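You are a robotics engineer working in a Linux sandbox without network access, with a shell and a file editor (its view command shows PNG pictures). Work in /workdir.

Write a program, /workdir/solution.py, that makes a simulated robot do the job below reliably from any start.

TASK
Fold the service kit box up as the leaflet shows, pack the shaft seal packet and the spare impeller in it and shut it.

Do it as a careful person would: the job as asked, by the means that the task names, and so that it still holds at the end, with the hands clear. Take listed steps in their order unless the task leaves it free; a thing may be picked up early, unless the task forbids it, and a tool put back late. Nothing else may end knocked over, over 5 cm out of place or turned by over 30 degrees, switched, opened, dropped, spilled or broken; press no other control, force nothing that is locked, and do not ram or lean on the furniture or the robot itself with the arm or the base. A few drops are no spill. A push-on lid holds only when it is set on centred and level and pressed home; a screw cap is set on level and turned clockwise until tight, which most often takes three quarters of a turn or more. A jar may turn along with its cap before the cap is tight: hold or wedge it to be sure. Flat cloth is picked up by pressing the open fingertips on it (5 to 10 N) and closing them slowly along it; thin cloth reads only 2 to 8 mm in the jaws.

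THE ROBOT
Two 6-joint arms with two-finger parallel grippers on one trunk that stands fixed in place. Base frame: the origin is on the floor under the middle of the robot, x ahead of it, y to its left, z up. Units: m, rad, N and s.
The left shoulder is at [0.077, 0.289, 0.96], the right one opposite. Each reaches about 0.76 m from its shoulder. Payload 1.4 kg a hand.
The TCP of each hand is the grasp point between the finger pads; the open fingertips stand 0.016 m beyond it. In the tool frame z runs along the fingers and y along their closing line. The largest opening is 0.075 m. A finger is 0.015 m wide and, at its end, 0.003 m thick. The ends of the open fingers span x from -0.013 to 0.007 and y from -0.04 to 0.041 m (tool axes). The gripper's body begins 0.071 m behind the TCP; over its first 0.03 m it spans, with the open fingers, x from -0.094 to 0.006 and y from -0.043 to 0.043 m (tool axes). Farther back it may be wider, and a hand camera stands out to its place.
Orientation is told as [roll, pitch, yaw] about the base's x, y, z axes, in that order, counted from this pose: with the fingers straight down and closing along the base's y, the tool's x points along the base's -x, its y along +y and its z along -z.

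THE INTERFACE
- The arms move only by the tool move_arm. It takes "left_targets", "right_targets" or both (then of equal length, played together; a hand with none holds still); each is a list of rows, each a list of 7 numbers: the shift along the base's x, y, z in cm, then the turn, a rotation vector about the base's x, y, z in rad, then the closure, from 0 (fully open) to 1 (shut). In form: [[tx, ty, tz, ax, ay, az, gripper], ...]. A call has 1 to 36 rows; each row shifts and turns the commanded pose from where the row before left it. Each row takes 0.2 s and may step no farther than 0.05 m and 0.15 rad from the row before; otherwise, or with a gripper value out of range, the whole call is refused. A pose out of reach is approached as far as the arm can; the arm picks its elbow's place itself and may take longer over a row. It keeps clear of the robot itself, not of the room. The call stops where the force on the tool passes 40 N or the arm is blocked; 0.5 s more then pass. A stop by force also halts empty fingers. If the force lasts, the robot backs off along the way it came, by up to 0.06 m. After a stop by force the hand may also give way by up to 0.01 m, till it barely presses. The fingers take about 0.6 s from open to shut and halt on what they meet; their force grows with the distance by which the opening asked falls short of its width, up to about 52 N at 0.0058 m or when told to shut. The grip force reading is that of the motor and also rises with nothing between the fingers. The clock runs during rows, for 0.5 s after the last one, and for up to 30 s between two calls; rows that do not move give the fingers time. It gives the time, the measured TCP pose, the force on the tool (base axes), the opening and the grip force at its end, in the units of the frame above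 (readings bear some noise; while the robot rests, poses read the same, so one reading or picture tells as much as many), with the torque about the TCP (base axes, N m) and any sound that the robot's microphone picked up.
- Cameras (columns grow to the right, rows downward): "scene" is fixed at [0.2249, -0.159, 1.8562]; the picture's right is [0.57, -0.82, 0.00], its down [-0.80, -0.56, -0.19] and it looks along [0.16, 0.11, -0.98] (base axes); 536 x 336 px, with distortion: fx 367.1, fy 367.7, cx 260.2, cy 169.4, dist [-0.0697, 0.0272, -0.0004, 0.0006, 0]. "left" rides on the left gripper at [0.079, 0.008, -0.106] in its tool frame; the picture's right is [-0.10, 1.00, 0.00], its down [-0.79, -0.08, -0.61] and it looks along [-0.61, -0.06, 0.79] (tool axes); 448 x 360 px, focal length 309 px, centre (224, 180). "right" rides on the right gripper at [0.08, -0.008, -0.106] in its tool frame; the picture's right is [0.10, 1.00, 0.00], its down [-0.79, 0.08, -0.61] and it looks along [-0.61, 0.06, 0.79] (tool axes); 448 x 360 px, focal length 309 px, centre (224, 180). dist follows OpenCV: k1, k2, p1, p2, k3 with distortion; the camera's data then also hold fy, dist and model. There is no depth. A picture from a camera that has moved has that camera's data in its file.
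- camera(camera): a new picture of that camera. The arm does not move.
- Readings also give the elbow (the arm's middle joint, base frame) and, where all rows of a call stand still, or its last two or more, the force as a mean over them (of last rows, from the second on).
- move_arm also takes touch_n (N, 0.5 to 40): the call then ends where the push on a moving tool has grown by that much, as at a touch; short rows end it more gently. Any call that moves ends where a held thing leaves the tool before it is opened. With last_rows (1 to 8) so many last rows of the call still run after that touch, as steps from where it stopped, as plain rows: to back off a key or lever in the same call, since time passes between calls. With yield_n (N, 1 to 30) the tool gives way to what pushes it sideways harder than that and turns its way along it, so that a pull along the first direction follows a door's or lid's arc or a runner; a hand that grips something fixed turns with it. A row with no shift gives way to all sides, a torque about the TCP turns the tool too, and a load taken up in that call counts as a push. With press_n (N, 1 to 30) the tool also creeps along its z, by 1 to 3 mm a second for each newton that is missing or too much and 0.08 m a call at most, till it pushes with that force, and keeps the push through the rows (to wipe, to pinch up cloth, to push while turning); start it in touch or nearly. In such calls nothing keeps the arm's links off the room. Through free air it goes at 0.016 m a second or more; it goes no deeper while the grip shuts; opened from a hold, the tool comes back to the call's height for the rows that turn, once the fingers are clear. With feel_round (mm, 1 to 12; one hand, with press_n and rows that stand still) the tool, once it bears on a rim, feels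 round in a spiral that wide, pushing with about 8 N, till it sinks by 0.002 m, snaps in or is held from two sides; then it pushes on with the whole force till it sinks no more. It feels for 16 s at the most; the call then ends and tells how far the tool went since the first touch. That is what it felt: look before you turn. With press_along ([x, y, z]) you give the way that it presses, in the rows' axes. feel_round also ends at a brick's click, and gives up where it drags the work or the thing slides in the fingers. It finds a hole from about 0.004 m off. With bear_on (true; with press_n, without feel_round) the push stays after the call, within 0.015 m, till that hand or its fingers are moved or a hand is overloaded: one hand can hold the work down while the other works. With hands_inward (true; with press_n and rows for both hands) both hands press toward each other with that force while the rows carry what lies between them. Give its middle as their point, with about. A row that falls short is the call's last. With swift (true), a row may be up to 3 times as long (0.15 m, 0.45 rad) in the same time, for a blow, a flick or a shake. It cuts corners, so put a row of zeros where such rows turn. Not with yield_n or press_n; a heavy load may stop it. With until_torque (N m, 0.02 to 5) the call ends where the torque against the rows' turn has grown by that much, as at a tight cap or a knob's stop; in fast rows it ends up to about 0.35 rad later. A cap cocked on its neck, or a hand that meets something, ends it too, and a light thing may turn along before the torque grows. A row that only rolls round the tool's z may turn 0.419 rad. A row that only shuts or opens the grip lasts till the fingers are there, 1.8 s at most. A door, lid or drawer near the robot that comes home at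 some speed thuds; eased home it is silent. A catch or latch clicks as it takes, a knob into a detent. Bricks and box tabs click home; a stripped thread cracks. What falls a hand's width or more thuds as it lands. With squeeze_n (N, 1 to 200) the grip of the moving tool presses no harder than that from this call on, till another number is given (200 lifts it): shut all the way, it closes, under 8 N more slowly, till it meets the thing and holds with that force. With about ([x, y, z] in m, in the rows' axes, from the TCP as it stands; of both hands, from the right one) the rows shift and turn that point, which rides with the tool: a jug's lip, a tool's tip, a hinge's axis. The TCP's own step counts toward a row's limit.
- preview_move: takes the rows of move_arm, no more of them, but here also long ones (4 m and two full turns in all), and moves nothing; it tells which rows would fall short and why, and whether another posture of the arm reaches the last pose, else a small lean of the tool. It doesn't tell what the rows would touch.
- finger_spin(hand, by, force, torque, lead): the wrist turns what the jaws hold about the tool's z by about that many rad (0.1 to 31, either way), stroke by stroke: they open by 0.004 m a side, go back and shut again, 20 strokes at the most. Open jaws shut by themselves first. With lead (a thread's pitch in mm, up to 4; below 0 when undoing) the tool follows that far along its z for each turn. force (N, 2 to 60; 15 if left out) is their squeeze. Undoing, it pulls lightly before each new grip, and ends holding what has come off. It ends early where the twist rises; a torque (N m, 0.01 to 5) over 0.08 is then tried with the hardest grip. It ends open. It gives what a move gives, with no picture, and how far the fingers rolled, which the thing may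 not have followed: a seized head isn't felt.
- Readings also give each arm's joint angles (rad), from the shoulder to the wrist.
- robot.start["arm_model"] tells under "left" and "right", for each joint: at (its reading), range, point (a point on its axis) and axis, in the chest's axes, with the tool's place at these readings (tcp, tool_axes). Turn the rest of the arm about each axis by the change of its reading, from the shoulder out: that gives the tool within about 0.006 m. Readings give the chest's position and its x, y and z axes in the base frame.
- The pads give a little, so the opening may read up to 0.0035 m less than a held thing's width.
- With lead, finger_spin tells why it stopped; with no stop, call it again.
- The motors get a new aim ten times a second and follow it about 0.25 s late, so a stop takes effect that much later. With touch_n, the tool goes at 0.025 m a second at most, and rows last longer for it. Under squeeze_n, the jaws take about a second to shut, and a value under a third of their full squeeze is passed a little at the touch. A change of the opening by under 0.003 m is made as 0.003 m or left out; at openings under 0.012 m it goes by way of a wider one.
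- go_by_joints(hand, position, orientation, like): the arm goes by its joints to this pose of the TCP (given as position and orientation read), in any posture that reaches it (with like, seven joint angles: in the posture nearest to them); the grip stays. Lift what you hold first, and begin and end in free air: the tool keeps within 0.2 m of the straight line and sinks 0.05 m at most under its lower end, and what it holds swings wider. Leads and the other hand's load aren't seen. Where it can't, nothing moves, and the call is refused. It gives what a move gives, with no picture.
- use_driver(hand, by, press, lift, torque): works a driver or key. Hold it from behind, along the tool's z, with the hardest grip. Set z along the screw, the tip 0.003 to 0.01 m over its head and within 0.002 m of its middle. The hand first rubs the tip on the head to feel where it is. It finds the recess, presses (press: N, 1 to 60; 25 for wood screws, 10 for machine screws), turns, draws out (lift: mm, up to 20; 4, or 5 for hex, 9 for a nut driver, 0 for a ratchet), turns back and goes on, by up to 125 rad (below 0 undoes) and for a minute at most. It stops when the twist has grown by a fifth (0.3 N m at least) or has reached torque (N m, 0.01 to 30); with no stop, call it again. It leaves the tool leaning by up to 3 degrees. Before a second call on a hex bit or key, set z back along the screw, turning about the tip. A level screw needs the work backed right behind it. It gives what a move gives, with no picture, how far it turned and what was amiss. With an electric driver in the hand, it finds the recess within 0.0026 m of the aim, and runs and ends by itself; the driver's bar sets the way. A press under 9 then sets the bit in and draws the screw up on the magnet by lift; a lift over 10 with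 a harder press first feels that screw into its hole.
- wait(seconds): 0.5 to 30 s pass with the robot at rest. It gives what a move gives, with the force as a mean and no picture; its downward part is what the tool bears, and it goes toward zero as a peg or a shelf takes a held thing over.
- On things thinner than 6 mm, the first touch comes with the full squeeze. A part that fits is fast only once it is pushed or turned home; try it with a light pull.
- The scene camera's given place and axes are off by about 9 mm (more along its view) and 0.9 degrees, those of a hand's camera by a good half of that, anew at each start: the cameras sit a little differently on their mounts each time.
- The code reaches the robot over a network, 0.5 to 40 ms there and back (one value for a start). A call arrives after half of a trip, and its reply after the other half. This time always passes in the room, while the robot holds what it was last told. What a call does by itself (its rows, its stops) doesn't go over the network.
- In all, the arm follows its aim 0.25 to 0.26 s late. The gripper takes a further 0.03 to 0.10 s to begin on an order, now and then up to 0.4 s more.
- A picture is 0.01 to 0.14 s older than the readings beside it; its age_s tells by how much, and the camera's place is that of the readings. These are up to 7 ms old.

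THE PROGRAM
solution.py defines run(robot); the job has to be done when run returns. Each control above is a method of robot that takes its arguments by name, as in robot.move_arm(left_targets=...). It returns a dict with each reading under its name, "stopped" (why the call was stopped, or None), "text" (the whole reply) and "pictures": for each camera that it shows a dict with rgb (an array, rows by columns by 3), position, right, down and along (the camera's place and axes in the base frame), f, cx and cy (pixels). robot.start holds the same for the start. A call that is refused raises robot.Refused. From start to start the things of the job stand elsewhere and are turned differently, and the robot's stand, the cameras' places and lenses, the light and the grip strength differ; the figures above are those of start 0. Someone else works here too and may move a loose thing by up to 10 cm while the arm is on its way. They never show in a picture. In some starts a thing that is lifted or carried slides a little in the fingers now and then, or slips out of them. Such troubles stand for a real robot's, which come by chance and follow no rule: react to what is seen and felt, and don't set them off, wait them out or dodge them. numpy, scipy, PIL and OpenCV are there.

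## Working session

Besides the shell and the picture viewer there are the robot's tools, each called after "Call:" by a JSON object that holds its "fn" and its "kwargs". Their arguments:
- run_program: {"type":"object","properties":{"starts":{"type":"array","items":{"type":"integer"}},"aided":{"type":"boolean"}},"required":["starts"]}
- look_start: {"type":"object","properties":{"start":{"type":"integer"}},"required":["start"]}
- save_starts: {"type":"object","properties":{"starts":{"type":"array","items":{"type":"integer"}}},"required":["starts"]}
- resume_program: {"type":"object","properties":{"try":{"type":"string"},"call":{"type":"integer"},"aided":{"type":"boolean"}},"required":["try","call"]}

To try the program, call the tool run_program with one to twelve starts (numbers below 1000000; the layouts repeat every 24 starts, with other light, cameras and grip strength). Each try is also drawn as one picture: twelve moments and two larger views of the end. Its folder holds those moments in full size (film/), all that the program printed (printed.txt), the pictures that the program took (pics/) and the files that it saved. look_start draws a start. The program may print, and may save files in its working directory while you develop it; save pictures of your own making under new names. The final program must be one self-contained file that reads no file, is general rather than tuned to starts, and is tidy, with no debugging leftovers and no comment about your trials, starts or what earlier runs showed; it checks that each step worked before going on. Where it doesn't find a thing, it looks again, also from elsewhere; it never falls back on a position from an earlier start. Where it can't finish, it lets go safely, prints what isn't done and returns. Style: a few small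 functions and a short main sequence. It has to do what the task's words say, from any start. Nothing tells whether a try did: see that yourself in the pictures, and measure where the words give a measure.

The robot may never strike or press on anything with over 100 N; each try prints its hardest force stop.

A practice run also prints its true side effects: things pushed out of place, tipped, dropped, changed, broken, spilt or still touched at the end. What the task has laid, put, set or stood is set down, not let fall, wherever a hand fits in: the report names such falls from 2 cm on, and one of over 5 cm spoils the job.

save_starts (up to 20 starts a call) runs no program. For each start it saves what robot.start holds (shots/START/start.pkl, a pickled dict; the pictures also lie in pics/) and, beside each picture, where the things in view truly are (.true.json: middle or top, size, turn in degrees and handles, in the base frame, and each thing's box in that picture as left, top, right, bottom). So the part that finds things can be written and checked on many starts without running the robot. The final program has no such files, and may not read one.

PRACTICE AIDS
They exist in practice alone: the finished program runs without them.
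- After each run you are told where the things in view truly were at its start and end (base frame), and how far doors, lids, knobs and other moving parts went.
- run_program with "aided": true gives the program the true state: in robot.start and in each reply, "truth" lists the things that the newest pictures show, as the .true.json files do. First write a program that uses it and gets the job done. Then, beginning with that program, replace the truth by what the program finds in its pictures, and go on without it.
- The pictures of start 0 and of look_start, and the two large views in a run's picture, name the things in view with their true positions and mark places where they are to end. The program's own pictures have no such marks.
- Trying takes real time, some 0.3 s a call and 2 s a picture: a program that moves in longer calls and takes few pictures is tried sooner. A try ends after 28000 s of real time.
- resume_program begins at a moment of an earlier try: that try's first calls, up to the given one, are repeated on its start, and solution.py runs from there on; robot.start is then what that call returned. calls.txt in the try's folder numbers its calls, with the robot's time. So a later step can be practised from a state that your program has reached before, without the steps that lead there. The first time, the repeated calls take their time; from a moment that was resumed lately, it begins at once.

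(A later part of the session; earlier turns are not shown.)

```bash
cd /workdir; cat dev/p3.py
```

```text
from p2 import *
from collections import namedtuple
from itertools import product
from scipy.spatial.distance import cdist
HOLD = 18
SHUT = 1.0

# ---------------------------------------------------------------- choosing postures

READY = {"left": vec(300, 330, 930), "right": vec(300, -330, 930)}


def rate(rig, name, tips, axes, force, opening=OPEN):
    """How well an arm follows each path (1 is comfortable, below 0 impossible), and where its balls pass.

    The robot's own guards watch the commanded posture, which a press leads far beyond the true one: both count.
    """
    shoulder = rig.arms[name].shoulder
    joints, margin = rig.joints_for(name, tips, axes)
    tcp, R, joint_axes, points = chain(shoulder, joints)
    lever = np.cross(joint_axes, (tcp + R @ TIP)[..., None, :] - points)
    lag = np.sum(lever * (force @ rig.axes.T)[..., None, :], -1) / STIFFNESS
    margin = np.min([margin, 0.03 + np.minimum(joints + lag - JOINT_LOW, JOINT_HIGH - joints - lag).min(-1),
                     5 * (0.25 - np.abs(lag).max(-1))], 0)
    joints = np.concatenate([joints, joints + lag], -2)
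    balls = balls_of(shoulder, joints, np.tile(np.broadcast_to(opening, len(force)), 2)[:, None, None])
    camera = balls[..., :margin.shape[-1], 6, 2].min(-1) - TABLE - 45
    worst = np.min([margin.min(-1) / 0.15, rig.room(balls).min(-1) / 20, camera / 20], 0)
    return np.minimum(worst, 1) - 0.1 * np.abs(joints[..., 5]).max(-1), balls


def clearance(points, tips, axes, opening):
    """Distance from a hand in each pose to the nearest of the points."""
    local = np.einsum("...ki,...ij->...kj", points - tips[..., None, :], axes)
    x, y, back = local[..., 0], np.abs(local[..., 1]) - opening / 2, -local[..., 2]
    fingers = np.max([-back, x - 7, (-x - 6 - 1.1 * back) / 1.5, -x - 96, (y - 3 - 0.5 * back) / 1.1, y - 58], 0)
    return np.minimum(fingers, np.linalg.norm(local + TIP - BALLS[6], axis=-1) - 35).min(-1)


def postures(leans, step):
    """Tool axes with the fingers leaning in all directions and the camera on all sides, and their lean."""
    choices = list(product(leans, range(0, 360, step), range(0, 360, step)))
    return np.array([leaning(toward, lean) @ upright(side) for lean, toward, side in choices]), np.array(choices)[:, 0]


def level_postures(leans, step):
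    """Tool axes with both fingertips at one height, and their lean."""
    choices = list(product(leans, range(0, 360, step)))
    return np.array([leaning(side, lean) @ upright(side) for lean, side in choices]), np.abs(choices)[:, 0]


PUSH_AXES, PUSH_LEAN = postures((8, 18, 28, 38), 30)


def panel_frame(rig, name, **angles):
    """Rotation and shift of a panel in the box frame, with some creases set to other angles."""
    values = [angles.get(n, rig.belief.angle(n)) for n in NAMES]
    rotations, shifts = fold_up(np.zeros(3), 0, values)[:2]
    return (rotations, shifts) if name is None else (rotations[NAMES.index(name)], shifts[NAMES.index(name)])


def raised_card(rig, *states, skip=None):
    """Outline points of the card that stand above the table, now and in the states to come."""
    points, kept = [], np.array(NAMES)[EDGE_PANEL] != skip
    for angles in ({},) + states:
        rotations, shifts = panel_frame(rig, None, **angles)
        points.append((np.einsum("nij,nj->ni", rotations[EDGE_PANEL], EDGE_POINT) + shifts[EDGE_PANEL])[kept][::3])
    points = np.concatenate(points)
    return np.r_[points[points[:, 2] > 12], [-1000 * Z]]


# ways for one hand to keep the box still: fingertip places, tool axes, costs, the downward force, and the jaws' opening
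Holds = namedtuple("Holds", "tips axes cost press opening")


def pins(rig, places, *states, opening=OPEN):
    """The fingertips press the card down: apart, they keep it from turning too; shut, they need less room."""
    axes, lean = level_postures(range(-36, 37, 12), 15) if opening == OPEN else postures((10, 22, 34), 30)
    tips, axes, lean = np.repeat(places, len(axes), 0), np.tile(axes, (len(places), 1, 1)), np.tile(lean, len(places))
    room = clearance(raised_card(rig, *states), tips, axes, opening)
    return Holds(tips + 6 * np.abs(axes[:, 2, :1]) * Z, axes, lean / 150 + np.maximum(1.5 - room / 6, 0), HOLD, opening)


def grips(rig, panels=("side+", "side-"), press=0, *states):
    """The jaws take a raised side wall or wing from above."""
    tips, axes, cost = [], [], []
    for panel in panels:
        card, flap = raised_card(rig, *states, skip=panel), FLAPS[panel]
        for slide, side, lean in product(np.linspace(-1.2, 1.2, 6) * flap.slides[-1], (90, 270), range(-30, 41, 10)):
            tips.append(flap.crease + slide * Y + (flap.length - 27) * Z)
            axes.append(leaning(side, -lean) @ upright(side))
            cost.append(abs(lean) / 150 + max(2 - clearance(card, tips[-1], axes[-1], 50) / 5, 0))
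    return Holds(np.array(tips), np.array(axes), np.array(cost), press, 0)


def hold_cost(rig, holds):
    """The holds' own costs, and those of pressing where the table does not back the card."""
    spread = holds.opening / 2 * holds.axes[:, :, 1]
    return holds.cost + holds.press / 300 * (rig.overhang(holds.tips + spread) + rig.overhang(holds.tips - spread))


def best_of(scores, places, count):
    """The highest scores in each neighbourhood of places."""
    group = np.unique(np.round(places / 20), axis=0, return_inverse=True)[1].ravel()
    order = np.argsort(-scores)
    return np.concatenate([order[group[order] == g][:count] for g in range(group.max() + 1)])


def gaps(postures, path):
    """For each posture of one arm, the least distance from it to the other arm along a path."""
    distance = cdist(postures.reshape(-1, 3), path.reshape(-1, 3)).reshape(len(postures), len(RADII), -1, len(RADII))
    return (distance.min(2) - RADII - RADII[:, None]).min((1, 2))


def share_out(rig, tips, axes, force, opening, cost, holds):
    """Pick the working hand and one of its paths, and the other hand's hold."""
    best = (-np.inf,)
    for name in HANDS:
        work, a = rate(rig, name, tips, axes, force, opening)
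        hold, b = rate(rig, other(name), holds.tips[:, None] + [0 * Z, 70 * Z], np.stack([holds.axes] * 2, 1),
                       np.array([-holds.press * Z, 0 * Z]), vec(holds.opening, OPEN))
        work, hold = work - cost, hold - hold_cost(rig, holds)
        shortlist = best_of(hold, holds.tips, 30)
        for i in sorted(best_of(work, tips[:, 1], 20), key=lambda i: -work[i]):
            twist = np.abs(np.cross(tips[i] - holds.tips[shortlist, None], force)[..., 2]).max(-1) * (holds.opening > 0)
            total = work[i] + hold[shortlist] - np.maximum(twist - 75 - 3 * holds.opening, 0) / 200
            j, total = shortlist[total > best[0]], total[total > best[0]]
            if len(j):
                gap = np.minimum(*(gaps(b[j, 2 * k], half) for k, half in enumerate(np.split(a[i], 2))))
                total += np.minimum(gap / 10 - 2.3, 0)
                k = total.argmax()
                best = max(best, (total[k], name, i, j[k], (work[i], hold[j[k]], gap[k])))
    return best


# ---------------------------------------------------------------- holding and moving the box

def lift_off(rig, name):
    """Let go and raise the hand."""
    arm = rig.arms[name]
    if arm.width == 0:
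        rig.to(name, force=0 * Z)
        rig.jaws(name, min(arm.opening + 30, OPEN))
        rig.play(may_slip=True)
    rig.to(name, force=0 * Z)
    arm.point = TIP
    p = rig.at(name, commanded=True)[0]
    rig.to(name, p + max(np.clip(150 - p[2], 0, 30), 90 - p[2]) * Z, speed=100)


def withdraw(rig, *names):
    """Take the hands to their own sides."""
    for name in names:
        if np.linalg.norm(rig.arms[name].pose()[0] - READY[name]) > 25:
            lift_off(rig, name)
            rig.travel(name, rig.local(READY[name]), rig.axes.T @ leaning(0, 15) @ upright(180), width=OPEN)
            rig.play(may_slip=True)
        if name in rig.adrift:
            rig.resync(name)


def hover(rig, name, tip, axes):
    rig.arms[name].point = TIP
    rig.travel(name, tip, axes, width=OPEN)
    rig.stay(name)
    rig.play()


def approach(rig, name, tip, axes):
    """Hover at a place in the box frame and see exactly where the box is, from higher up if need be."""
    origin = rig.origin
    for higher in (0, 70):
        hover(rig, name, tip + higher * Z, axes)
        share = rig.look(name)
        print("look", name, round(share, 2))
        if share > 0.55:
            break
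    else:
        raise Stuck("the box's outline is not to be seen")
    if np.linalg.norm(rig.origin - origin) > 35:
        raise Stuck("the box is not where it was")
    if higher:
        hover(rig, name, tip, axes)


def peer(rig, place, distance, sides):
    """Hover near a place, with a camera on one of its sides and turned toward it. Returns the hand."""
    choices = list(product(sides, (0, 12, 24)))
    tips = np.array([place + distance * heading(side) for side, _ in choices])
    axes = np.array([leaning(side, -lean) @ upright(side) for side, lean in choices])
    scores = np.array([rate(rig, name, tips[:, None], axes[:, None], np.zeros((1, 3)))[0] for name in HANDS])
    hand, i = np.unravel_index(rig.vary(scores).argmax(), scores.shape)
    withdraw(rig, HANDS[1 - hand])
    hover(rig, HANDS[hand], tips[i], axes[i])
    return HANDS[hand]


def take_hold(rig, name, holds, j):
    place = holds.tips[j]
    approach(rig, name, place + 80 * Z, holds.axes[j])
    if holds.opening == 0:
        rig.to(name, place + 45 * Z, width=50, speed=100)
        rig.to(name, place)
        rig.play()
        if not nip(rig, name, 25):
            raise Stuck("a wall was missed")
    else:
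        rig.jaws(name, holds.opening)
        rig.to(name, place + 14 * Z, speed=100)
        rig.to(name, place, speed=25)
    rig.to(name, force=-holds.press * Z)
    rig.play()
    rig.debug("hold", name)


def way_to(rig, pose):
    """The shift in the box frame and the turn that lead to a pose."""
    return rig.local(vec(*pose[:2], rig.origin[2])), pose[2] - rig.belief.x[3]


def slide_box(rig, pose, holds):
    """Take the box by a wall and slide it over the table to a pose, or as far toward it as one hand can go."""
    stages, best = [(0, 70), (0, 0), (0.5, 0), (1, 0), (1, 70)], (-np.inf,)
    for share, name in product((1, 0.7, 0.5, 0.3), HANDS):
        shift, twist = (share * part for part in way_to(rig, pose))
        tips = np.stack([holds.tips @ turn(Z, u * twist).T + u * shift + up * Z for u, up in stages], 1)
        axes = np.stack([turn(Z, u * twist) @ holds.axes for u, _ in stages], 1)
        score = rate(rig, name, tips, axes, np.zeros((5, 3)))[0] - rig.vary(holds.cost) + share / 2
        if score.max() > best[0]:
            best = score.max(), name, score.argmax(), shift, twist, tips
    score, name, j, shift, twist, tips = best
    print("slide", name, round(score, 2), holds.tips[j], shift, round(twist))
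    take_hold(rig, name, holds, j)
    p0, R0 = rig.at(name)
    count = int(max(np.linalg.norm(tips[j, 3] - tips[j, 1]) / 10, abs(twist) / 3)) + 1
    for u in np.arange(1, count + 1) / count:
        T = turn(Z, u * twist)
        rig.to(name, T @ holds.tips[j] + u * shift + 2 * Z, T @ holds.axes[j])
    rig.stay(name)
    rig.play()
    rig.debug("slid", name)
    p1, R1 = rig.at(name)
    turned = logm(R1 @ R0.T)[2] / DEG
    rig.belief.x[:2] += (rig.axes @ (p1 - turn(Z, turned) @ p0))[:2]
    rig.belief.x[3] += turned
    rig.belief.loosen(8, 4)
    rig.use_box_frame()
    lift_off(rig, name)
    rig.to(name, rig.at(name, commanded=True)[0] + 25 * Z, width=OPEN)
    rig.stay(name, 3)
    rig.play()
    share = rig.look(name)
    print("look", round(share, 2))
    withdraw(rig, name)


DRAG_PLACES = np.array([[x, y, CARD] for x in (-60, 0, 60) for y in (-160, -105, -50, 0, 50, 105, 160, 240)]
                       + [[x, y, CARD] for x in (-112, 112) for y in (-50, 0, 50)])


def drag_blank(rig, pose, press=9):
    """Slide and turn the flat blank under the fingertips of both hands."""
    shift, twist = way_to(rig, pose)

    def moved(places, u):
        return places @ turn(Z, u * twist).T + u * shift

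    stages = [(0, 70), (0, 0), (0.5, 0), (1, 0), (1, 70)]
    axes, lean = postures((5, 15, 25), 45)
    tips = np.stack([moved(DRAG_PLACES, u) + up * Z for u, up in stages], 1)
    force = np.array([-press * Z * (up == 0) for _, up in stages])
    scores, balls, picks = [], [], []
    for name in HANDS:
        score, passed = rate(rig, name, np.repeat(tips[:, None], len(axes), 1),
                             np.broadcast_to(axes[:, None], (len(tips), len(axes), 5, 3, 3)), force, 0)
        picks.append((score - lean / 100).argmax(1))
        scores.append(rig.vary((score - lean / 100).max(1)) - rig.overhang(tips).max(1) / 8)
        balls.append(passed[np.arange(len(tips)), picks[-1]])
    gap = (np.linalg.norm(balls[0][:, None, :, :, None] - balls[1][:, :, None], axis=-1) - RADII - RADII[:, None]).min((2, 3, 4))
    total = (scores[0][:, None] + scores[1] + np.minimum(gap / 12 - 3, 0)
             + np.minimum(cdist(DRAG_PLACES, DRAG_PLACES) / 300, 1))
    pair = np.unravel_index(total.argmax(), total.shape)
    print("drag", total[pair], DRAG_PLACES[list(pair)].ravel(), gap[pair])
    places = dict(zip(HANDS, DRAG_PLACES[list(pair)]))
    for name, i, pick in zip(HANDS, pair, picks):
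        approach(rig, name, places[name] + 70 * Z, axes[pick[i]])
    for name, place in places.items():
        rig.to(name, place + 14 * Z, width=1)
        rig.to(name, place, speed=25)
        rig.to(name, force=-press * Z)
    rig.play()
    before = np.array([rig.at(name)[0] for name in HANDS])
    count = int(max(np.linalg.norm(moved(p, 1) - p) for p in before) / 10) + 1
    for u in np.arange(1, count + 1) / count:
        for name, place in zip(HANDS, before):
            drag = 0.35 * press * unit(moved(place, u + 0.01) - moved(place, u) + 1e-9)
            rig.to(name, moved(place, u), force=drag - press * Z, speed=200)
    for name in HANDS:
        rig.stay(name, 2)
    rig.play()
    after = np.array([rig.at(name)[0] for name in HANDS])
    rig.debug(f"dragged {(after - moved(before, 1)).ravel()}")
    for name in HANDS:
        rig.to(name, force=-press * Z)
        rig.to(name, force=np.zeros(3))
        rig.to(name, rig.at(name, commanded=True)[0] + 70 * Z, speed=100)
        rig.to(name, width=OPEN)
        rig.stay(name, 4)
    rig.play()
    turned = bearing((after[0] - after[1]) @ turn(Z, bearing(before[0] - before[1])))
    rig.belief.place_box(rig.origin + rig.axes @ (after - before @ turn(Z, turned).T).mean(0), rig.belief.x[3] + turned)
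    shares = [rig.look(name) for name in HANDS]
    print("looks", np.round(shares, 2).tolist())
    withdraw(rig, *HANDS)


# ---------------------------------------------------------------- folding

# where a point of the hand is to be, the tool axes, the jaws' opening, that point, the way it pushes, and its force
Station = namedtuple("Station", "place axes opening point normal force")
< truncated lines 321-331 >
...utes[0]]),
                                         np.array([s.opening for s in routes[0]]), rig.vary(cost), holds)
    print(name, np.array(parts), choices[i], "hold", holds.tips[j], holds.axes[j, :, 2] * 10, holds.axes[j, :, 0] * 10)
    take_hold(rig, other(name), holds, j)
    rig.belief.loosen(2, 1.5)
    approach(rig, name, tips[i, 0], axes[i, 0])
    rig.vantage = tips[i, -1], axes[i, -1]
    return name, choices[i]


def measure(rig, name, panel):
    """Read a crease's angle in this hand's picture. Returns the share of the box's outline that agrees."""
    picture = rig.picture(name)
    rig.belief.loosen(3, 1)
    rig.belief.expect(panel, rig.overview(name, picture).find_angle(rig.belief, panel), 6)
    coarse = rig.belief.angle(panel)
    share = rig.look(name, picture)
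    print("measure", panel, coarse, round(share, 2), round(rig.belief.angle(panel)))
    return share


def inspect(rig, name, panel, expected, least):
    """Check a crease from above the finished work, and withdraw both hands."""
    rig.belief.expect(panel, expected, 6)
    lift_off(rig, name)
    hover(rig, name, *rig.vantage)
    measure(rig, name, panel)
    withdraw(rig, name, other(name))
    if rig.belief.angle(panel) < least:
        raise Stuck(f"the {panel} does not stay folded")


def sweep(rig, routes, rows_held=15):
    """Lead each hand through its stations.

    A soft arm only keeps to its path if it is led by the card's resistance, so that push is corrected on the way.
    """
    more = {name: np.zeros(3) for name in routes}
    for k, stations in enumerate(zip(*(route + route[-1:] * 2 for route in routes.values()))):
        for name, s in zip(routes, stations):
            rig.arms[name].point = s.point
            rig.to(name, s.place, s.axes, s.force + more[name], s.opening, speed=40)
            rig.stay(name)
        rig.play(may_slip=True)
        for name, s in zip(routes, stations):
            error = (s.place - rig.at(name)[0]) * (k > 0)
            more[name] += error / vec(11, 11, 8) if s.normal is None else error @ s.normal * s.normal / 10
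            more[name] *= min(1, 3 / max(np.linalg.norm(more[name]), 1e-6))
            rig.debug(f"swept {s.place} {more[name]}", name)
    rig.stay(name, rows_held)
    rig.play()
    rig.debug("held", name)


def slack_start(stations):
    return [stations[0]._replace(force=0 * Z)] + stations[1:]


def back_off(rig, name, stations):
    for s in stations[::-1]:
        rig.arms[name].point = s.point
        rig.to(name, s.place, s.axes, 0 * Z, s.opening)


def set_after(held):
    """The angle to which a crease springs back."""
    return 0.635 * held - 6


def jaws_across(out, side, lean, tilt):
    """Tool axes with the jaws closing across a crease; the fingers lean along it and tilt toward the free edge."""
    along = np.cross(out, Z)
    return turn(along, tilt) @ turn(out, lean) @ upright(bearing(along) + side)


def finger(out, axes, opening):
    """The fingertip that lies farther along `out`, in the tool frame."""
    return TIP + np.sign(out @ axes[:, 1]) * opening / 2 * Y


# a point on its crease, the direction to its free edge, its length, the force that bends it there, places along it
Flap = namedtuple("Flap", "crease out length bend slides")
FLAPS = {"flap": Flap(FLAP * Y, Y, 44.7, 4.2, (-35, 0, 35)),
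         "front": Flap(-END * Y, -Y, 109.2, 2.3, (-12, 0, 12)), "top": Flap(-129.6 * Y, -Y, 56.2, 4, (-12, 0, 12))}
for _m, _tag in ((1, "+"), (-1, "-")):
    FLAPS["side" + _tag] = Flap(_m * SIDE * X, _m * X, 53.5, 3.7, (-40, -20, 0, 20, 40))
    FLAPS["wing" + _tag] = Flap(_m * WING * X + 215 * Y, _m * X, 45.5, 3.7, (-18, 0, 18))
EDGE_PUSH = 8.3


def hook_choices(flap):
    """Places along the crease, sides for the camera, leans and tilts, with their costs."""
    choices = list(product(flap.slides, (0, 180), range(-24, 25, 6), (-8, -18, -28)))
    return choices, [(lean / 35) ** 2 + abs(slide) / 300 + tilt / 100 for slide, _, lean, tilt in choices]


def hook_route(flap, angles, slide, side, lean, tilt):
    """The outer finger at the flat flap's edge, and then behind the flap at each of the angles."""
    crease, out, length, bend, _ = flap
    crease = crease + slide * np.abs(np.cross(out, Z)) + 6 * abs(np.sin(lean * DEG)) * Z
    axes = jaws_across(out, side, lean, -7)
    stations = [Station(crease + length * out, axes, OPEN, finger(out, axes, OPEN), -out, -3 * Z - EDGE_PUSH * out)]
    for angle in angles:
        now, opening = np.interp(angle, (70, 125), (-7, tilt)), np.interp(angle, (60, 100), (OPEN, 26))
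        T, axes = turn(np.cross(out, Z), angle), jaws_across(out, side, lean, now)
        overlap = np.interp(angle, (55, 85, 100, 135), (8, 13, 13, 9))
        place = T @ (length * out - CARD / 2 * Z - overlap * turn(np.cross(out, Z), max(90 - angle + now, 0)) @ out)
        place[2] = max(4, place[2] + CARD / 2)
        stations.append(Station(crease + place, axes, opening, finger(out, axes, opening), T @ Z if angle < 50 else None,
                                bend * T @ (Z - np.interp(angle, (35, 70), (1, 0)) * out)))
    return stations


def lift_edge(rig, name, flap, edge, axes):
    """Press a finger's pad against a flat flap's edge and carry the edge up by friction. Tells whether it came."""
    holder, out = other(name), flap.out
    held, press = rig.arms[holder].force @ rig.axes, min(EDGE_PUSH, 3 * flap.bend)
    rig.to(name, edge + 9 * out + 16 * Z, axes, speed=100)
    rig.stay(name)
    rig.to(name, edge + 9 * out, speed=25)
    rig.to(name, force=-4 * Z)
    rig.to(name, edge, force=-4 * Z - 6 * out, speed=15)
    rig.to(holder, force=held + 2 * out)
    rig.stay(name, 2)
    rig.play()
    rig.debug("at edge", name)
    crease = rig.at(name)[0] * [1, 1, 0] + edge[2] * Z - flap.length * out
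    rig.to(name, force=-2 * Z - press * out)
    rig.to(holder, force=held + (press - 4.5) * out)
    for angle in np.r_[0:21:1.5, 21:40:3]:
        T = turn(np.cross(out, Z), angle)
        rig.to(name, crease + flap.length * T @ out, force=T @ (flap.bend * min(0.08 + angle / 16.5, 1) * Z - press * out))
    rig.stay(name, 15)
    rig.play()
    rig.debug("lifted", name)
    came = np.linalg.norm(rig.at(name)[0] - rig.at(name, commanded=True)[0]) < 4.6 * press
    rig.to(name, force=np.zeros(3))
    rig.to(holder, force=held)
    rig.to(name, crease + (flap.length + 12) * out + 38 * Z)
    return came


def lift_flap(rig, name, flap, choice, angle):
    """Raise a flap's edge far enough for a finger to get behind it, and put the finger there."""
    edge, = hook_route(flap, (), *choice)
    rig.arms[name].point = edge.point
    if angle > 35:
        rig.to(name, edge.place + 12 * flap.out + 75 * Z)
    elif not any(lift_edge(rig, name, flap, edge.place, jaws_across(flap.out, *choice[1:3], tilt))
                 for tilt in (-7, -4, -10, -6, -3, -12)):
        raise Stuck("a flap could not be lifted")
    rig.to(name, edge.place + 12 * flap.out + 5 * Z, edge.axes)
    rig.play(); rig.debug("released", name)


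def bear_down(rig, name, station, depth):
    """Press ever harder till the finger has sunk by the given depth, and hold it there."""
    way = unit(station.force / np.linalg.norm(station.force) - Z)
    rig.to(name, force=8 * way)
    rig.stay(name, 3)
    rig.play()
    start, force, sunk = rig.at(name)[0], 8, 0
    for _ in range(25):
        force = np.clip(force + np.clip((depth - sunk) / 4, -1, 1.5), 8, 20)
        rig.to(name, start + sunk * unit(station.force), force=force * way)
        rig.stay(name)
        rig.play()
        sunk = (rig.at(name)[0] - start) @ unit(station.force)
        rig.debug(f"bear {force:.1f} {sunk:.1f}", name)
        if sunk > depth - 1:
            break
    rig.to(name, force=(force - 3) * way)
    rig.stay(name, 15)
    rig.play()
    rig.debug("held", name)


def fold_flap(rig, panel, holds, over, least):
    """Lift a flap's edge, hook the finger behind it, carry it past upright and hold it till the crease has set."""
    flap = FLAPS[panel]
    choices, cost = hook_choices(flap)
    name, choice = team_up(rig, choices, lambda *c: hook_route(flap, (60, min(100, over), over), *c), cost, holds)
    lift_flap(rig, name, flap, choice, rig.belief.angle(panel))
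    if panel.startswith(("side", "wing")):
        stations = hook_route(flap, np.linspace(15, 138, 13), *choice)[1:]
        sweep(rig, {name: slack_start(stations)}, 0)
        bear_down(rig, name, stations[-1], (10.5 if "side" in panel else 6.5) + 4 * (rig.belief.angle(panel) > 70))
    else:
        flap = flap._replace(length=min(flap.length, 97))
        stations = hook_route(flap, np.arange(over, 10, -11)[::-1], *choice)[1:]
        sweep(rig, {name: slack_start(stations)})
    back_off(rig, name, stations[5:])
    for child in NAMES:
        if PANELS[child][0] == panel:
            rig.belief.expect(child, -28 if "ear" in child else 24, 8)
    inspect(rig, name, panel, set_after(over), least)


BASE_PLACES = np.array([[x, y, CARD] for x in range(-40, 41, 20) for y in range(-60, 61, 20)])
LID_PLACES = np.array([[x, y, CARD] for x in range(-60, 61, 20) for y in (165, 185, 210, 235)])
WING_HOLDS = np.array([[x, y, CARD] for x in (10, -10, -30) for y in (197, 215, 233)])


def nip(rig, name, squeeze=20):
    """Shut the jaws and tell whether they hold a single sheet of card."""
    rig.jaws(name, 0)
    rig.play(squeeze_n=squeeze)
    rig.debug("nipped", name)
    return 1 < rig.arms[name].opening < 4.5


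def fold_ear(rig, m, n, holds):
    """Take an ear by its upper edge, swing it in past square and hold it till its crease has set."""
    wall, panel = "side" + "+-"[m < 0], ("front" if n < 0 else "back") + " ear" + "+-"[m < 0]

    def route(side, lean, early, over, count=5):
        stations = []
        for k, angle in enumerate(np.linspace(rig.belief.angle(panel) + early, over, count)):
            R, t = panel_frame(rig, panel, **{panel: angle, wall: min(rig.belief.angle(wall), 88)})
            toward = bearing(n * R[:, 1])
            stations.append(Station(R @ vec(m * 126, n * (EAR + 37), CARD / 2) + t,
                                    leaning(toward, lean) @ upright(toward + side), 0 if k else 60, TIP, None, 0 * Z))
        return stations

    choices = list(product((0, 180), range(-24, 25, 6), (8, 22), (148,) if n < 0 else (148, 134, 120)))
    cost = [(lean / 40) ** 2 + early / 200 + (148 - over) / 100 for _, lean, early, over in choices]
    name, choice = team_up(rig, choices, route, cost, holds)
    first, *stations = route(*choice, 18)
    rig.to(name, first.place + 25 * Z, first.axes, width=66)
    rig.to(name, first.place)
    rig.play()
    if not nip(rig, name):
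        raise Stuck("the " + panel + " was missed")
    for s in stations:
        rig.to(name, s.place, s.axes, 0.7 * Z)
    rig.stay(name, 40)
    rig.play(may_slip=True)
    rig.debug("held", name)
    back_off(rig, name, stations[11:])
    inspect(rig, name, panel, set_after(choice[-1]), 50)


FRONT_HOLDS = np.array([[x, y, CARD] for x in (-25, 0, 25) for y in (15, 30, 45, 55)])
RAISE_HOLDS = np.array([[x, y, CARD] for x in (-25, 0, 25) for y in (10, 25, 40)])
# the angles of the front wall, its top and its inner wall; how far along that the finger pushes; how hard ahead and down
ROLL = [(15, 10, 0, 52, 0, 0), (28, 10, 0, 44, 0, 0), (40, 10, 0, 38, 0.5, 0), (52, 10, 0, 32, 1.5, 0), (64, 12, 0, 28, 2, 0),
        (76, 15, 0, 26, 2.5, 0), (88, 20, 2, 26, 3, 0.5), (90, 32, 5, 26, 4, 2), (90, 46, 7, 26, 4, 4), (90, 60, 8, 26, 4, 6),
        (90, 74, 9, 26, 3, 7), (90, 88, 10, 26, 2, 8), (90, 90, 14, 28, 2, 8), (90, 90, 22, 30, 2, 8),
        (90, 90, 32, 32, 1, 7), (90, 90, 42, 35, 0, 7), (90, 90, 50, 39, 0, 6), (90, 90, 57, 43, 0, 5), (90, 90, 62, 46, 0, 4)]


def click_tabs(rig, name):
    """Pinch the rolled wall flat, wring the eased jaws down it till its tabs click, and press its top level."""
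    arm = rig.arms[name]
    rig.heard.clear()
    for squeeze in (15, 35, 45, 55):
        if arm.opening > 10:
            rig.jaws(name, 0)
            rig.stay(name, 5)
            rig.play(may_slip=True, squeeze_n=squeeze)
            rig.debug("pinched", name)
    if arm.opening > 10:
        raise Stuck("the inner wall does not go down")
    arm.point, arm.aim, flat = TIP, arm.joints, arm.opening
    wall, axes = rig.at(name)[0] * [1, 1, 0], rig.at(name)[1]

    def pinch(width):
        rig.to(name, force=0 * Z)
        rig.jaws(name, 13)
        rig.to(name, wall + 16 * Z, axes, force=2 * Z)
        rig.play(may_slip=True, squeeze_n=200)
        rig.jaws(name, width)
        rig.stay(name, 4)
        rig.play(may_slip=True)
        rig.debug("eased", name)

    for ease in (0.8, 1.1, 0.6, 0.8, 1.4, 0.4):
        if "click" not in rig.heard:
            pinch(flat + ease)
            rig.to(name, force=-15 * Z)
            for twist in (7, -7, 7, 0):
                rig.to(name, R=turn(Y, twist) @ axes)
            rig.play(may_slip=True)
            rig.debug("slid", name)
            pinch(flat - 1)
    rig.to(name, force=0 * Z)
    rig.jaws(name, 26)
    rig.play(may_slip=True, squeeze_n=30)
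    rig.to(name, wall + 72 * Z)
    rig.jaws(name, 2)
    rig.to(name, wall + 57 * Z + Y, speed=25)
    rig.to(name, force=-16 * Z)
    rig.stay(name, 15)
    rig.play()
    rig.debug("topped", name)
    if "click" not in rig.heard:
        raise Stuck("the tabs did not click")


def roll_front(rig, holds):
    """Push the front wall upright, roll its inner wall over the ears and squeeze the two together till the tabs click."""
    def route(slide, side, lean, tilt, steps=[ROLL[k] for k in (0, 6, 11, -1)]):
        stations = []
        for front, top, inner, radius, ahead, down in steps:
            R, t = panel_frame(rig, "inner", front=front, top=top, inner=inner)
            place, normal = R @ vec(slide, -136.5 - radius, 0) + t, R[:, 2]
            axes = jaws_across(-Y, side, lean, -np.interp(top + inner, (90, 140), (tilt, 0)))
            opening = np.interp(top + inner, (100, 125), (58, place[1] + END + 6))
            back = np.array([[0, 0, 0], [0, 3, 0], [0, 7.5, -13]]) * [1, np.sign(axes[1, 1]), 1] @ axes.T
            stations.append(Station(place - (back @ normal).max() * normal, axes, opening, finger(Y, axes, opening),
                                    None, vec(0, ahead, -down)))
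        return stations

    choices = list(product((-15, 0, 15), (0, 180), range(-24, 25, 6), (-10, 0, 10, 20)))
    name, choice = team_up(rig, choices, route, [(lean / 35) ** 2 + abs(slide) / 300 - tilt / 50
                                                 for slide, _, lean, tilt in choices], holds)
    rig.jaws(name, 58)
    sweep(rig, {name: route(*choice, ROLL)}, 2)
    click_tabs(rig, name)
    for panel in ("top", "inner", "front ear+", "front ear-", "side+", "side-"):
        rig.belief.expect(panel, 90, 1.5)
    inspect(rig, name, "front", 90, 80)
    rig.belief.expect("front", 90, 1)
```

```bash
cd /workdir; sed -n 318,334p dev/p3.py; cat dev/p2.py
```

```text
# where a point of the hand is to be, the tool axes, the jaws' opening, that point, the way it pushes, and its force
Station = namedtuple("Station", "place axes opening point normal force")


def team_up(rig, choices, route, cost, holds):
    """Hold the box with one hand and bring the other over the start of the best route. Returns hand and choice."""
    def above(station):
        return station._replace(place=station.place * [1, 1, 0] + max(80, station.place[2] + 40) * Z, opening=OPEN, force=0 * Z)

    routes = [[above(r[0]), *r, above(r[-2])] for r in (route(*choice) for choice in choices)]
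    tips = np.array([[s.place + s.axes @ (TIP - s.point) for s in r] for r in routes])
    axes = np.array([[s.axes for s in r] for r in routes])
    score, name, i, j, parts = share_out(rig, tips, axes, np.array([s.force for s in routes[0]]),
                                         np.array([s.opening for s in routes[0]]), rig.vary(cost), holds)
    print(name, np.array(parts), choices[i], "hold", holds.tips[j], holds.axes[j, :, 2] * 10, holds.axes[j, :, 0] * 10)
    take_hold(rig, other(name), holds, j)
from p1b import *
import re
from itertools import product
from scipy.spatial.distance import cdist
TRUNK = np.array([[x, y, z] for x in (-30, 165) for y in (-400, 400) for z in (802, 862)], float)
BULGES = np.random.default_rng(0).normal(size=(240, 6)) * np.linspace(0, 0.45, 240)[:, None]


# ---------------------------------------------------------------- moving

class Rig:
    """The robot: moves are queued for each hand, in the box frame, and then played together."""

    def __init__(self, robot):
        self.robot = robot
        self.belief = Belief(robot.start)
        self.arms = self.belief.arms
        self.rows = {name: [] for name in HANDS}
        self.origin, self.axes = np.zeros(3), np.eye(3)
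        self.adrift, self.heard, self.items, self.retries = set(), [], {}, 0
        self.table = self.table_depth = self.leaflet = self.reserved = self.vantage = None
        self.leaflet_distance, self.leaflet_lean = np.full(GRID.shape[:2], 999.0), np.zeros(3)
        self.scene_shift = np.zeros(3)

    def vary(self, cost):
        """Costs with some noise on them after a setback, so that another way is tried."""
        return cost + 0.15 * min(self.retries, 2) * np.random.default_rng(self.retries).normal(size=np.shape(cost))

    def use_box_frame(self):
        self.origin, self.axes = self.belief.origin, self.belief.axes

    def at(self, name, commanded=False):
        """Place and axes of the hand's working point in the box frame."""
        arm = self.arms[name]
        p, R = arm.pose(arm.aim if commanded else None)
        return (p - self.origin) @ self.axes, self.axes.T @ R

    def push(self, name):
        return self.arms[name].push() @ self.axes

    def to(self, name, p=None, R=None, force=None, width=None, speed=60, spin=30):
        """Queue a straight move of the working point; what is left out stays as it is."""
        arm = self.arms[name]
        p0, R0 = self.at(name, commanded=True)
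        force0, width0 = arm.force @ self.axes, arm.width
        shift = np.zeros(3) if p is None else p - p0
        rotation = np.zeros(3) if R is None else logm(R @ R0.T)
        more = np.zeros(3) if force is None else force - force0
        seconds = np.linalg.norm([shift / speed, rotation / (spin * DEG), more / 15], axis=1).max()
        count = max(1, int(np.ceil(seconds / 0.2)))
        for u in np.arange(1, count + 1) / count:
            self.rows[name] += arm.row(
                self.origin + self.axes @ (p0 + u * shift), self.axes @ expm(u * rotation) @ R0,
                self.axes @ (force0 + u * more), width0 if width is None else width0 + u * (width - width0))

    def stay(self, name, count=1):
        closure = float(np.clip(1 - self.arms[name].width / OPEN, 0, 1))
        self.rows[name] += [[0.0] * 6 + [closure]] * count

    def jaws(self, name, width):
        """Queue a row that only works the jaws, which lasts till they are there."""
        self.stay(name)
        self.arms[name].width = width
        self.stay(name, 2)

    def room(self, balls):
        """How far the balls of an arm keep from the robot's trunk and from the leaflet."""
        x, y, z = np.moveaxis(balls[..., :10, :], -1, 0)
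        trunk = np.hypot(np.maximum(x - 165, 0), np.maximum(np.abs(z - 832) - 30, 0))
        shoulder = np.sqrt((x - 60) ** 2 + (np.abs(y) - 300) ** 2 + (z - 968) ** 2) - 68
        leaflet = 0.9 * lookup(self.leaflet_distance, balls[..., :10, :] - (z[..., None] - TABLE) * self.leaflet_lean, 999)
        return (np.min([trunk, shoulder, leaflet], 0) - RADII[:10]).min(-1)

    def travel(self, name, p, R, width=None):
        """Queue a move through free air, joint by joint, bent as needed to keep high and clear of everything."""
        arm, mate = self.arms[name], self.arms[other(name)]
        start = arm.aim + arm.slack(arm.aim)
        goal = solve(arm.shoulder, self.origin + self.axes @ (p - R @ arm.point), self.axes @ R)[0]

        def path(bulge, count):
            u = np.linspace(0, 1, count + 1)[:, None]
            return start + u * (goal - start) + 4 * u * (1 - u) * bulge[..., None, :]

        joints = path(BULGES, 14)
        balls = balls_of(arm.shoulder, joints, arm.opening)
        fixed = balls_of(mate.shoulder, np.array([mate.joints, mate.sent]), mate.opening).reshape(-1, 3)
        card = self.belief.outline()[::5]
        card = card[card[:, 2] > TABLE + 20]
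        gaps = cdist(balls.reshape(-1, 3), np.r_[fixed, card]) - np.r_[RADII, RADII, np.zeros(len(card))]
        room = np.concatenate([gaps.min(1).reshape(balls.shape[:-1]) - RADII, balls[..., 2] - RADII - TABLE - 50,
                               self.room(balls)[..., None],
                               300 * np.minimum(joints - JOINT_LOW, JOINT_HIGH - joints)], -1)
        wanted = np.minimum(np.minimum(room[0, 0], room[0, -1]) - 3, 35)
        bulge = BULGES[(np.maximum(wanted - room, 0).max(1).sum(1) + 15 * np.linalg.norm(BULGES, axis=1)).argmin()]
        tcp, axes = chain(arm.shoulder, path(bulge, 24))[:2]
        pace = np.maximum(np.linalg.norm(np.diff(tcp, axis=0), axis=1) / 42,
                          np.linalg.norm(logm(axes[1:] @ axes[:-1].swapaxes(1, 2)), axis=1) / 0.125)
        for tcp, axes in zip(*chain(arm.shoulder, path(bulge, int(24 * pace.max()) + 1)[1:])[:2]):
            self.rows[name] += arm.row(tcp + axes @ arm.point, axes, np.zeros(3), arm.width if width is None else width)

    def play(self, may_slip=False, **options):
        """Send what is queued. With `may_slip`, the hands go on to their goals when card slides out of the jaws."""
        count = max(map(len, self.rows.values()))
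        for name in HANDS:
            if self.rows[name]:
                self.stay(name, count - len(self.rows[name]))
        rows, self.rows = {n: r for n, r in self.rows.items() if r}, {name: [] for name in HANDS}
        for i in range(0, count, 36):
            reply = self.call("move_arm", **{n + "_targets": r[i:i + 36] for n, r in rows.items()}, **options)
            if reply["stopped"]:
                for name, arm in self.arms.items():
                    goal, force = self.at(name, commanded=True), arm.force @ self.axes
                    arm.rest()
                    self.adrift.add(name)
                    if may_slip and "held thing" in reply["stopped"]:
                        self.to(name, *goal, force)
                if any(self.rows.values()):
                    return self.play(may_slip)
                raise Stuck("a move was cut short: " + reply["stopped"])
            for row, metres in re.findall(r"row (\d+):[^)]*short by ([\d.]+) m", reply["text"]):
                self.adrift.update(rows)
                if float(metres) > 0.02 or any(np.any(np.array(r)[i + int(row):, :6]) for r in rows.values()):
                    for name in rows:
                        self.arms[name].rest()
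                    raise Stuck("a move fell short")

    def resync(self, name):
        """In free air, make the commanded pose a known one again."""
        arm = self.arms[name]
        tcp, R = chain(arm.shoulder, arm.joints)[:2]
        orientation = Rotation.from_matrix(R @ upright(180).T).as_euler("xyz")
        arm.rest()
        self.adrift.discard(name)
        self.call("go_by_joints", hand=name, position=list(tcp / 1000), orientation=list(orientation))

    def call(self, control, **arguments):
        try:
            return self.note(getattr(self.robot, control)(**arguments))
        except self.robot.Refused as refusal:
            for name, arm in self.arms.items():
                arm.rest()
                self.adrift.add(name)
            raise Stuck(f"a call was refused: {refusal}")

    def note(self, reply):
        for name, arm in self.arms.items():
            if name + "_position" in reply:
                arm.read(reply)
        self.heard += re.findall("click|thud", reply.get("text", ""))
        return reply

    def picture(self, camera):
        return self.call("camera", camera=camera)["pictures"][camera]

    def hidden(self, view):
        """The pixels that show the robot itself."""
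        return covered(view, [TRUNK] + [hull for arm in self.arms.values() for hull in hand_hulls(arm)], 4)

    def overview(self, camera, picture=None, hidden=True):
        picture = picture or self.picture(camera)
        if camera == "scene":
            view = View(picture, 1000 * np.array(picture["position"]) + self.scene_shift)
        else:
            view = self.belief.hand_view(camera, picture)
        bare = None if self.table is None else self.table & ~self.box_cells(view.position) & ~self.leaflet
        return Overview(view, self.belief.origin[2], hidden & self.hidden(view), bare)

    def box_cells(self, *eye):
        return silhouette(box_hulls(vec(*self.belief.x[:2], TABLE), self.belief.x[3], self.belief.angles), *eye)

    def overhang(self, points):
        """By how much points in the box frame are too near the table's edge to be pressed on."""
        return np.maximum(15 - lookup(self.table_depth, self.origin + points @ self.axes.T), 0)

    def local(self, points):
        """From the base frame to the box frame."""
        return (points - self.origin) @ self.axes

    def look(self, name, picture=None):
        """Refresh the belief from this hand's camera."""
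        picture, belief = picture or self.picture(name), self.belief
        share = belief.see_box(name, picture)
        if share < 0.68:
            yaws = belief.x[3] + np.arange(-30, 31, 2)
            place, yaw, agrees = self.overview(name, picture).find_box(belief.origin, yaws, belief.angles, 130)
            if agrees > 0.7:
                belief.place_box(place, yaw)
                share = belief.see_box(name, picture)
        self.use_box_frame()
        return share

    def joints_for(self, name, p, R):
        """Joint angles and reach margin for poses of the fingertips in the box frame."""
        return solve(self.arms[name].shoulder, self.origin + (p - R @ TIP) @ self.axes.T, self.axes @ R)


def leaning(toward, degrees):
    """The turn that makes fingers that point down point toward a heading."""
    return turn(np.cross(heading(toward), Z), degrees)


def calibrate(rig, name):
    """Look at the flat blank from several postures to learn where this arm and its camera truly are."""
    axes = np.array([leaning(toward, lean) @ upright(side) for lean in (10, 28)
                     for toward in range(0, 360, 45) for side in range(0, 360, 30)])
    sight = axes @ rig.arms[name].mount[1][:, 2]

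    def usable(spot):
        places = vec(*spot, 110) - 40 * axes[:, :, 2] * [1, 1, 0]
        joints, margin = rig.joints_for(name, places, axes)
        room = rig.room(balls_of(rig.arms[name].shoulder, joints, OPEN))
        on_blank = np.linalg.norm((places + 90 * sight - 50 * Y) * [1, 0.6, 0], axis=1) < 150
        fine = (margin > 0.12) & (np.abs(joints[:, 5]) < 1.4) & (room > 30) & on_blank
        return min(fine.sum(), 40) - np.linalg.norm(spot) / 10, places[fine], axes[fine], joints[fine]

    options = [option for option in map(usable, product(range(-180, 61, 60), range(-160, 81, 40))) if len(option[1]) > 4]
    if not options:
        raise Stuck(f"the blank is out of the {name} arm's reach")
    _, places, axes, joints = max(options, key=lambda option: option[0])
    wrists = joints[:, 3:] * [1, 1, 0.5]
    chosen = [np.linalg.norm(wrists - wrists.mean(0), axis=1).argmin()]
    while len(chosen) < 5:
        chosen.append(np.linalg.norm(wrists[:, None] - wrists[chosen], axis=2).min(1).argmax())
    pictures, shares = [], []
    for i in chosen[:1] + sorted(chosen[1:], key=lambda i: joints[i, 5]):
        rig.travel(name, places[i], axes[i], width=OPEN)
        rig.stay(name)
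        rig.play()
        pictures.append(rig.picture(name))
        shares.append(rig.look(name, pictures[-1]))
    tips = rig.belief.see_fingertips(name, pictures)
    print("calibrate", name, len(places), places[0], np.round(shares, 2).tolist(), tips)
    rig.use_box_frame()
    if max(shares) < 0.6:
        raise Stuck(f"the {name} hand's camera does not find the blank")
```

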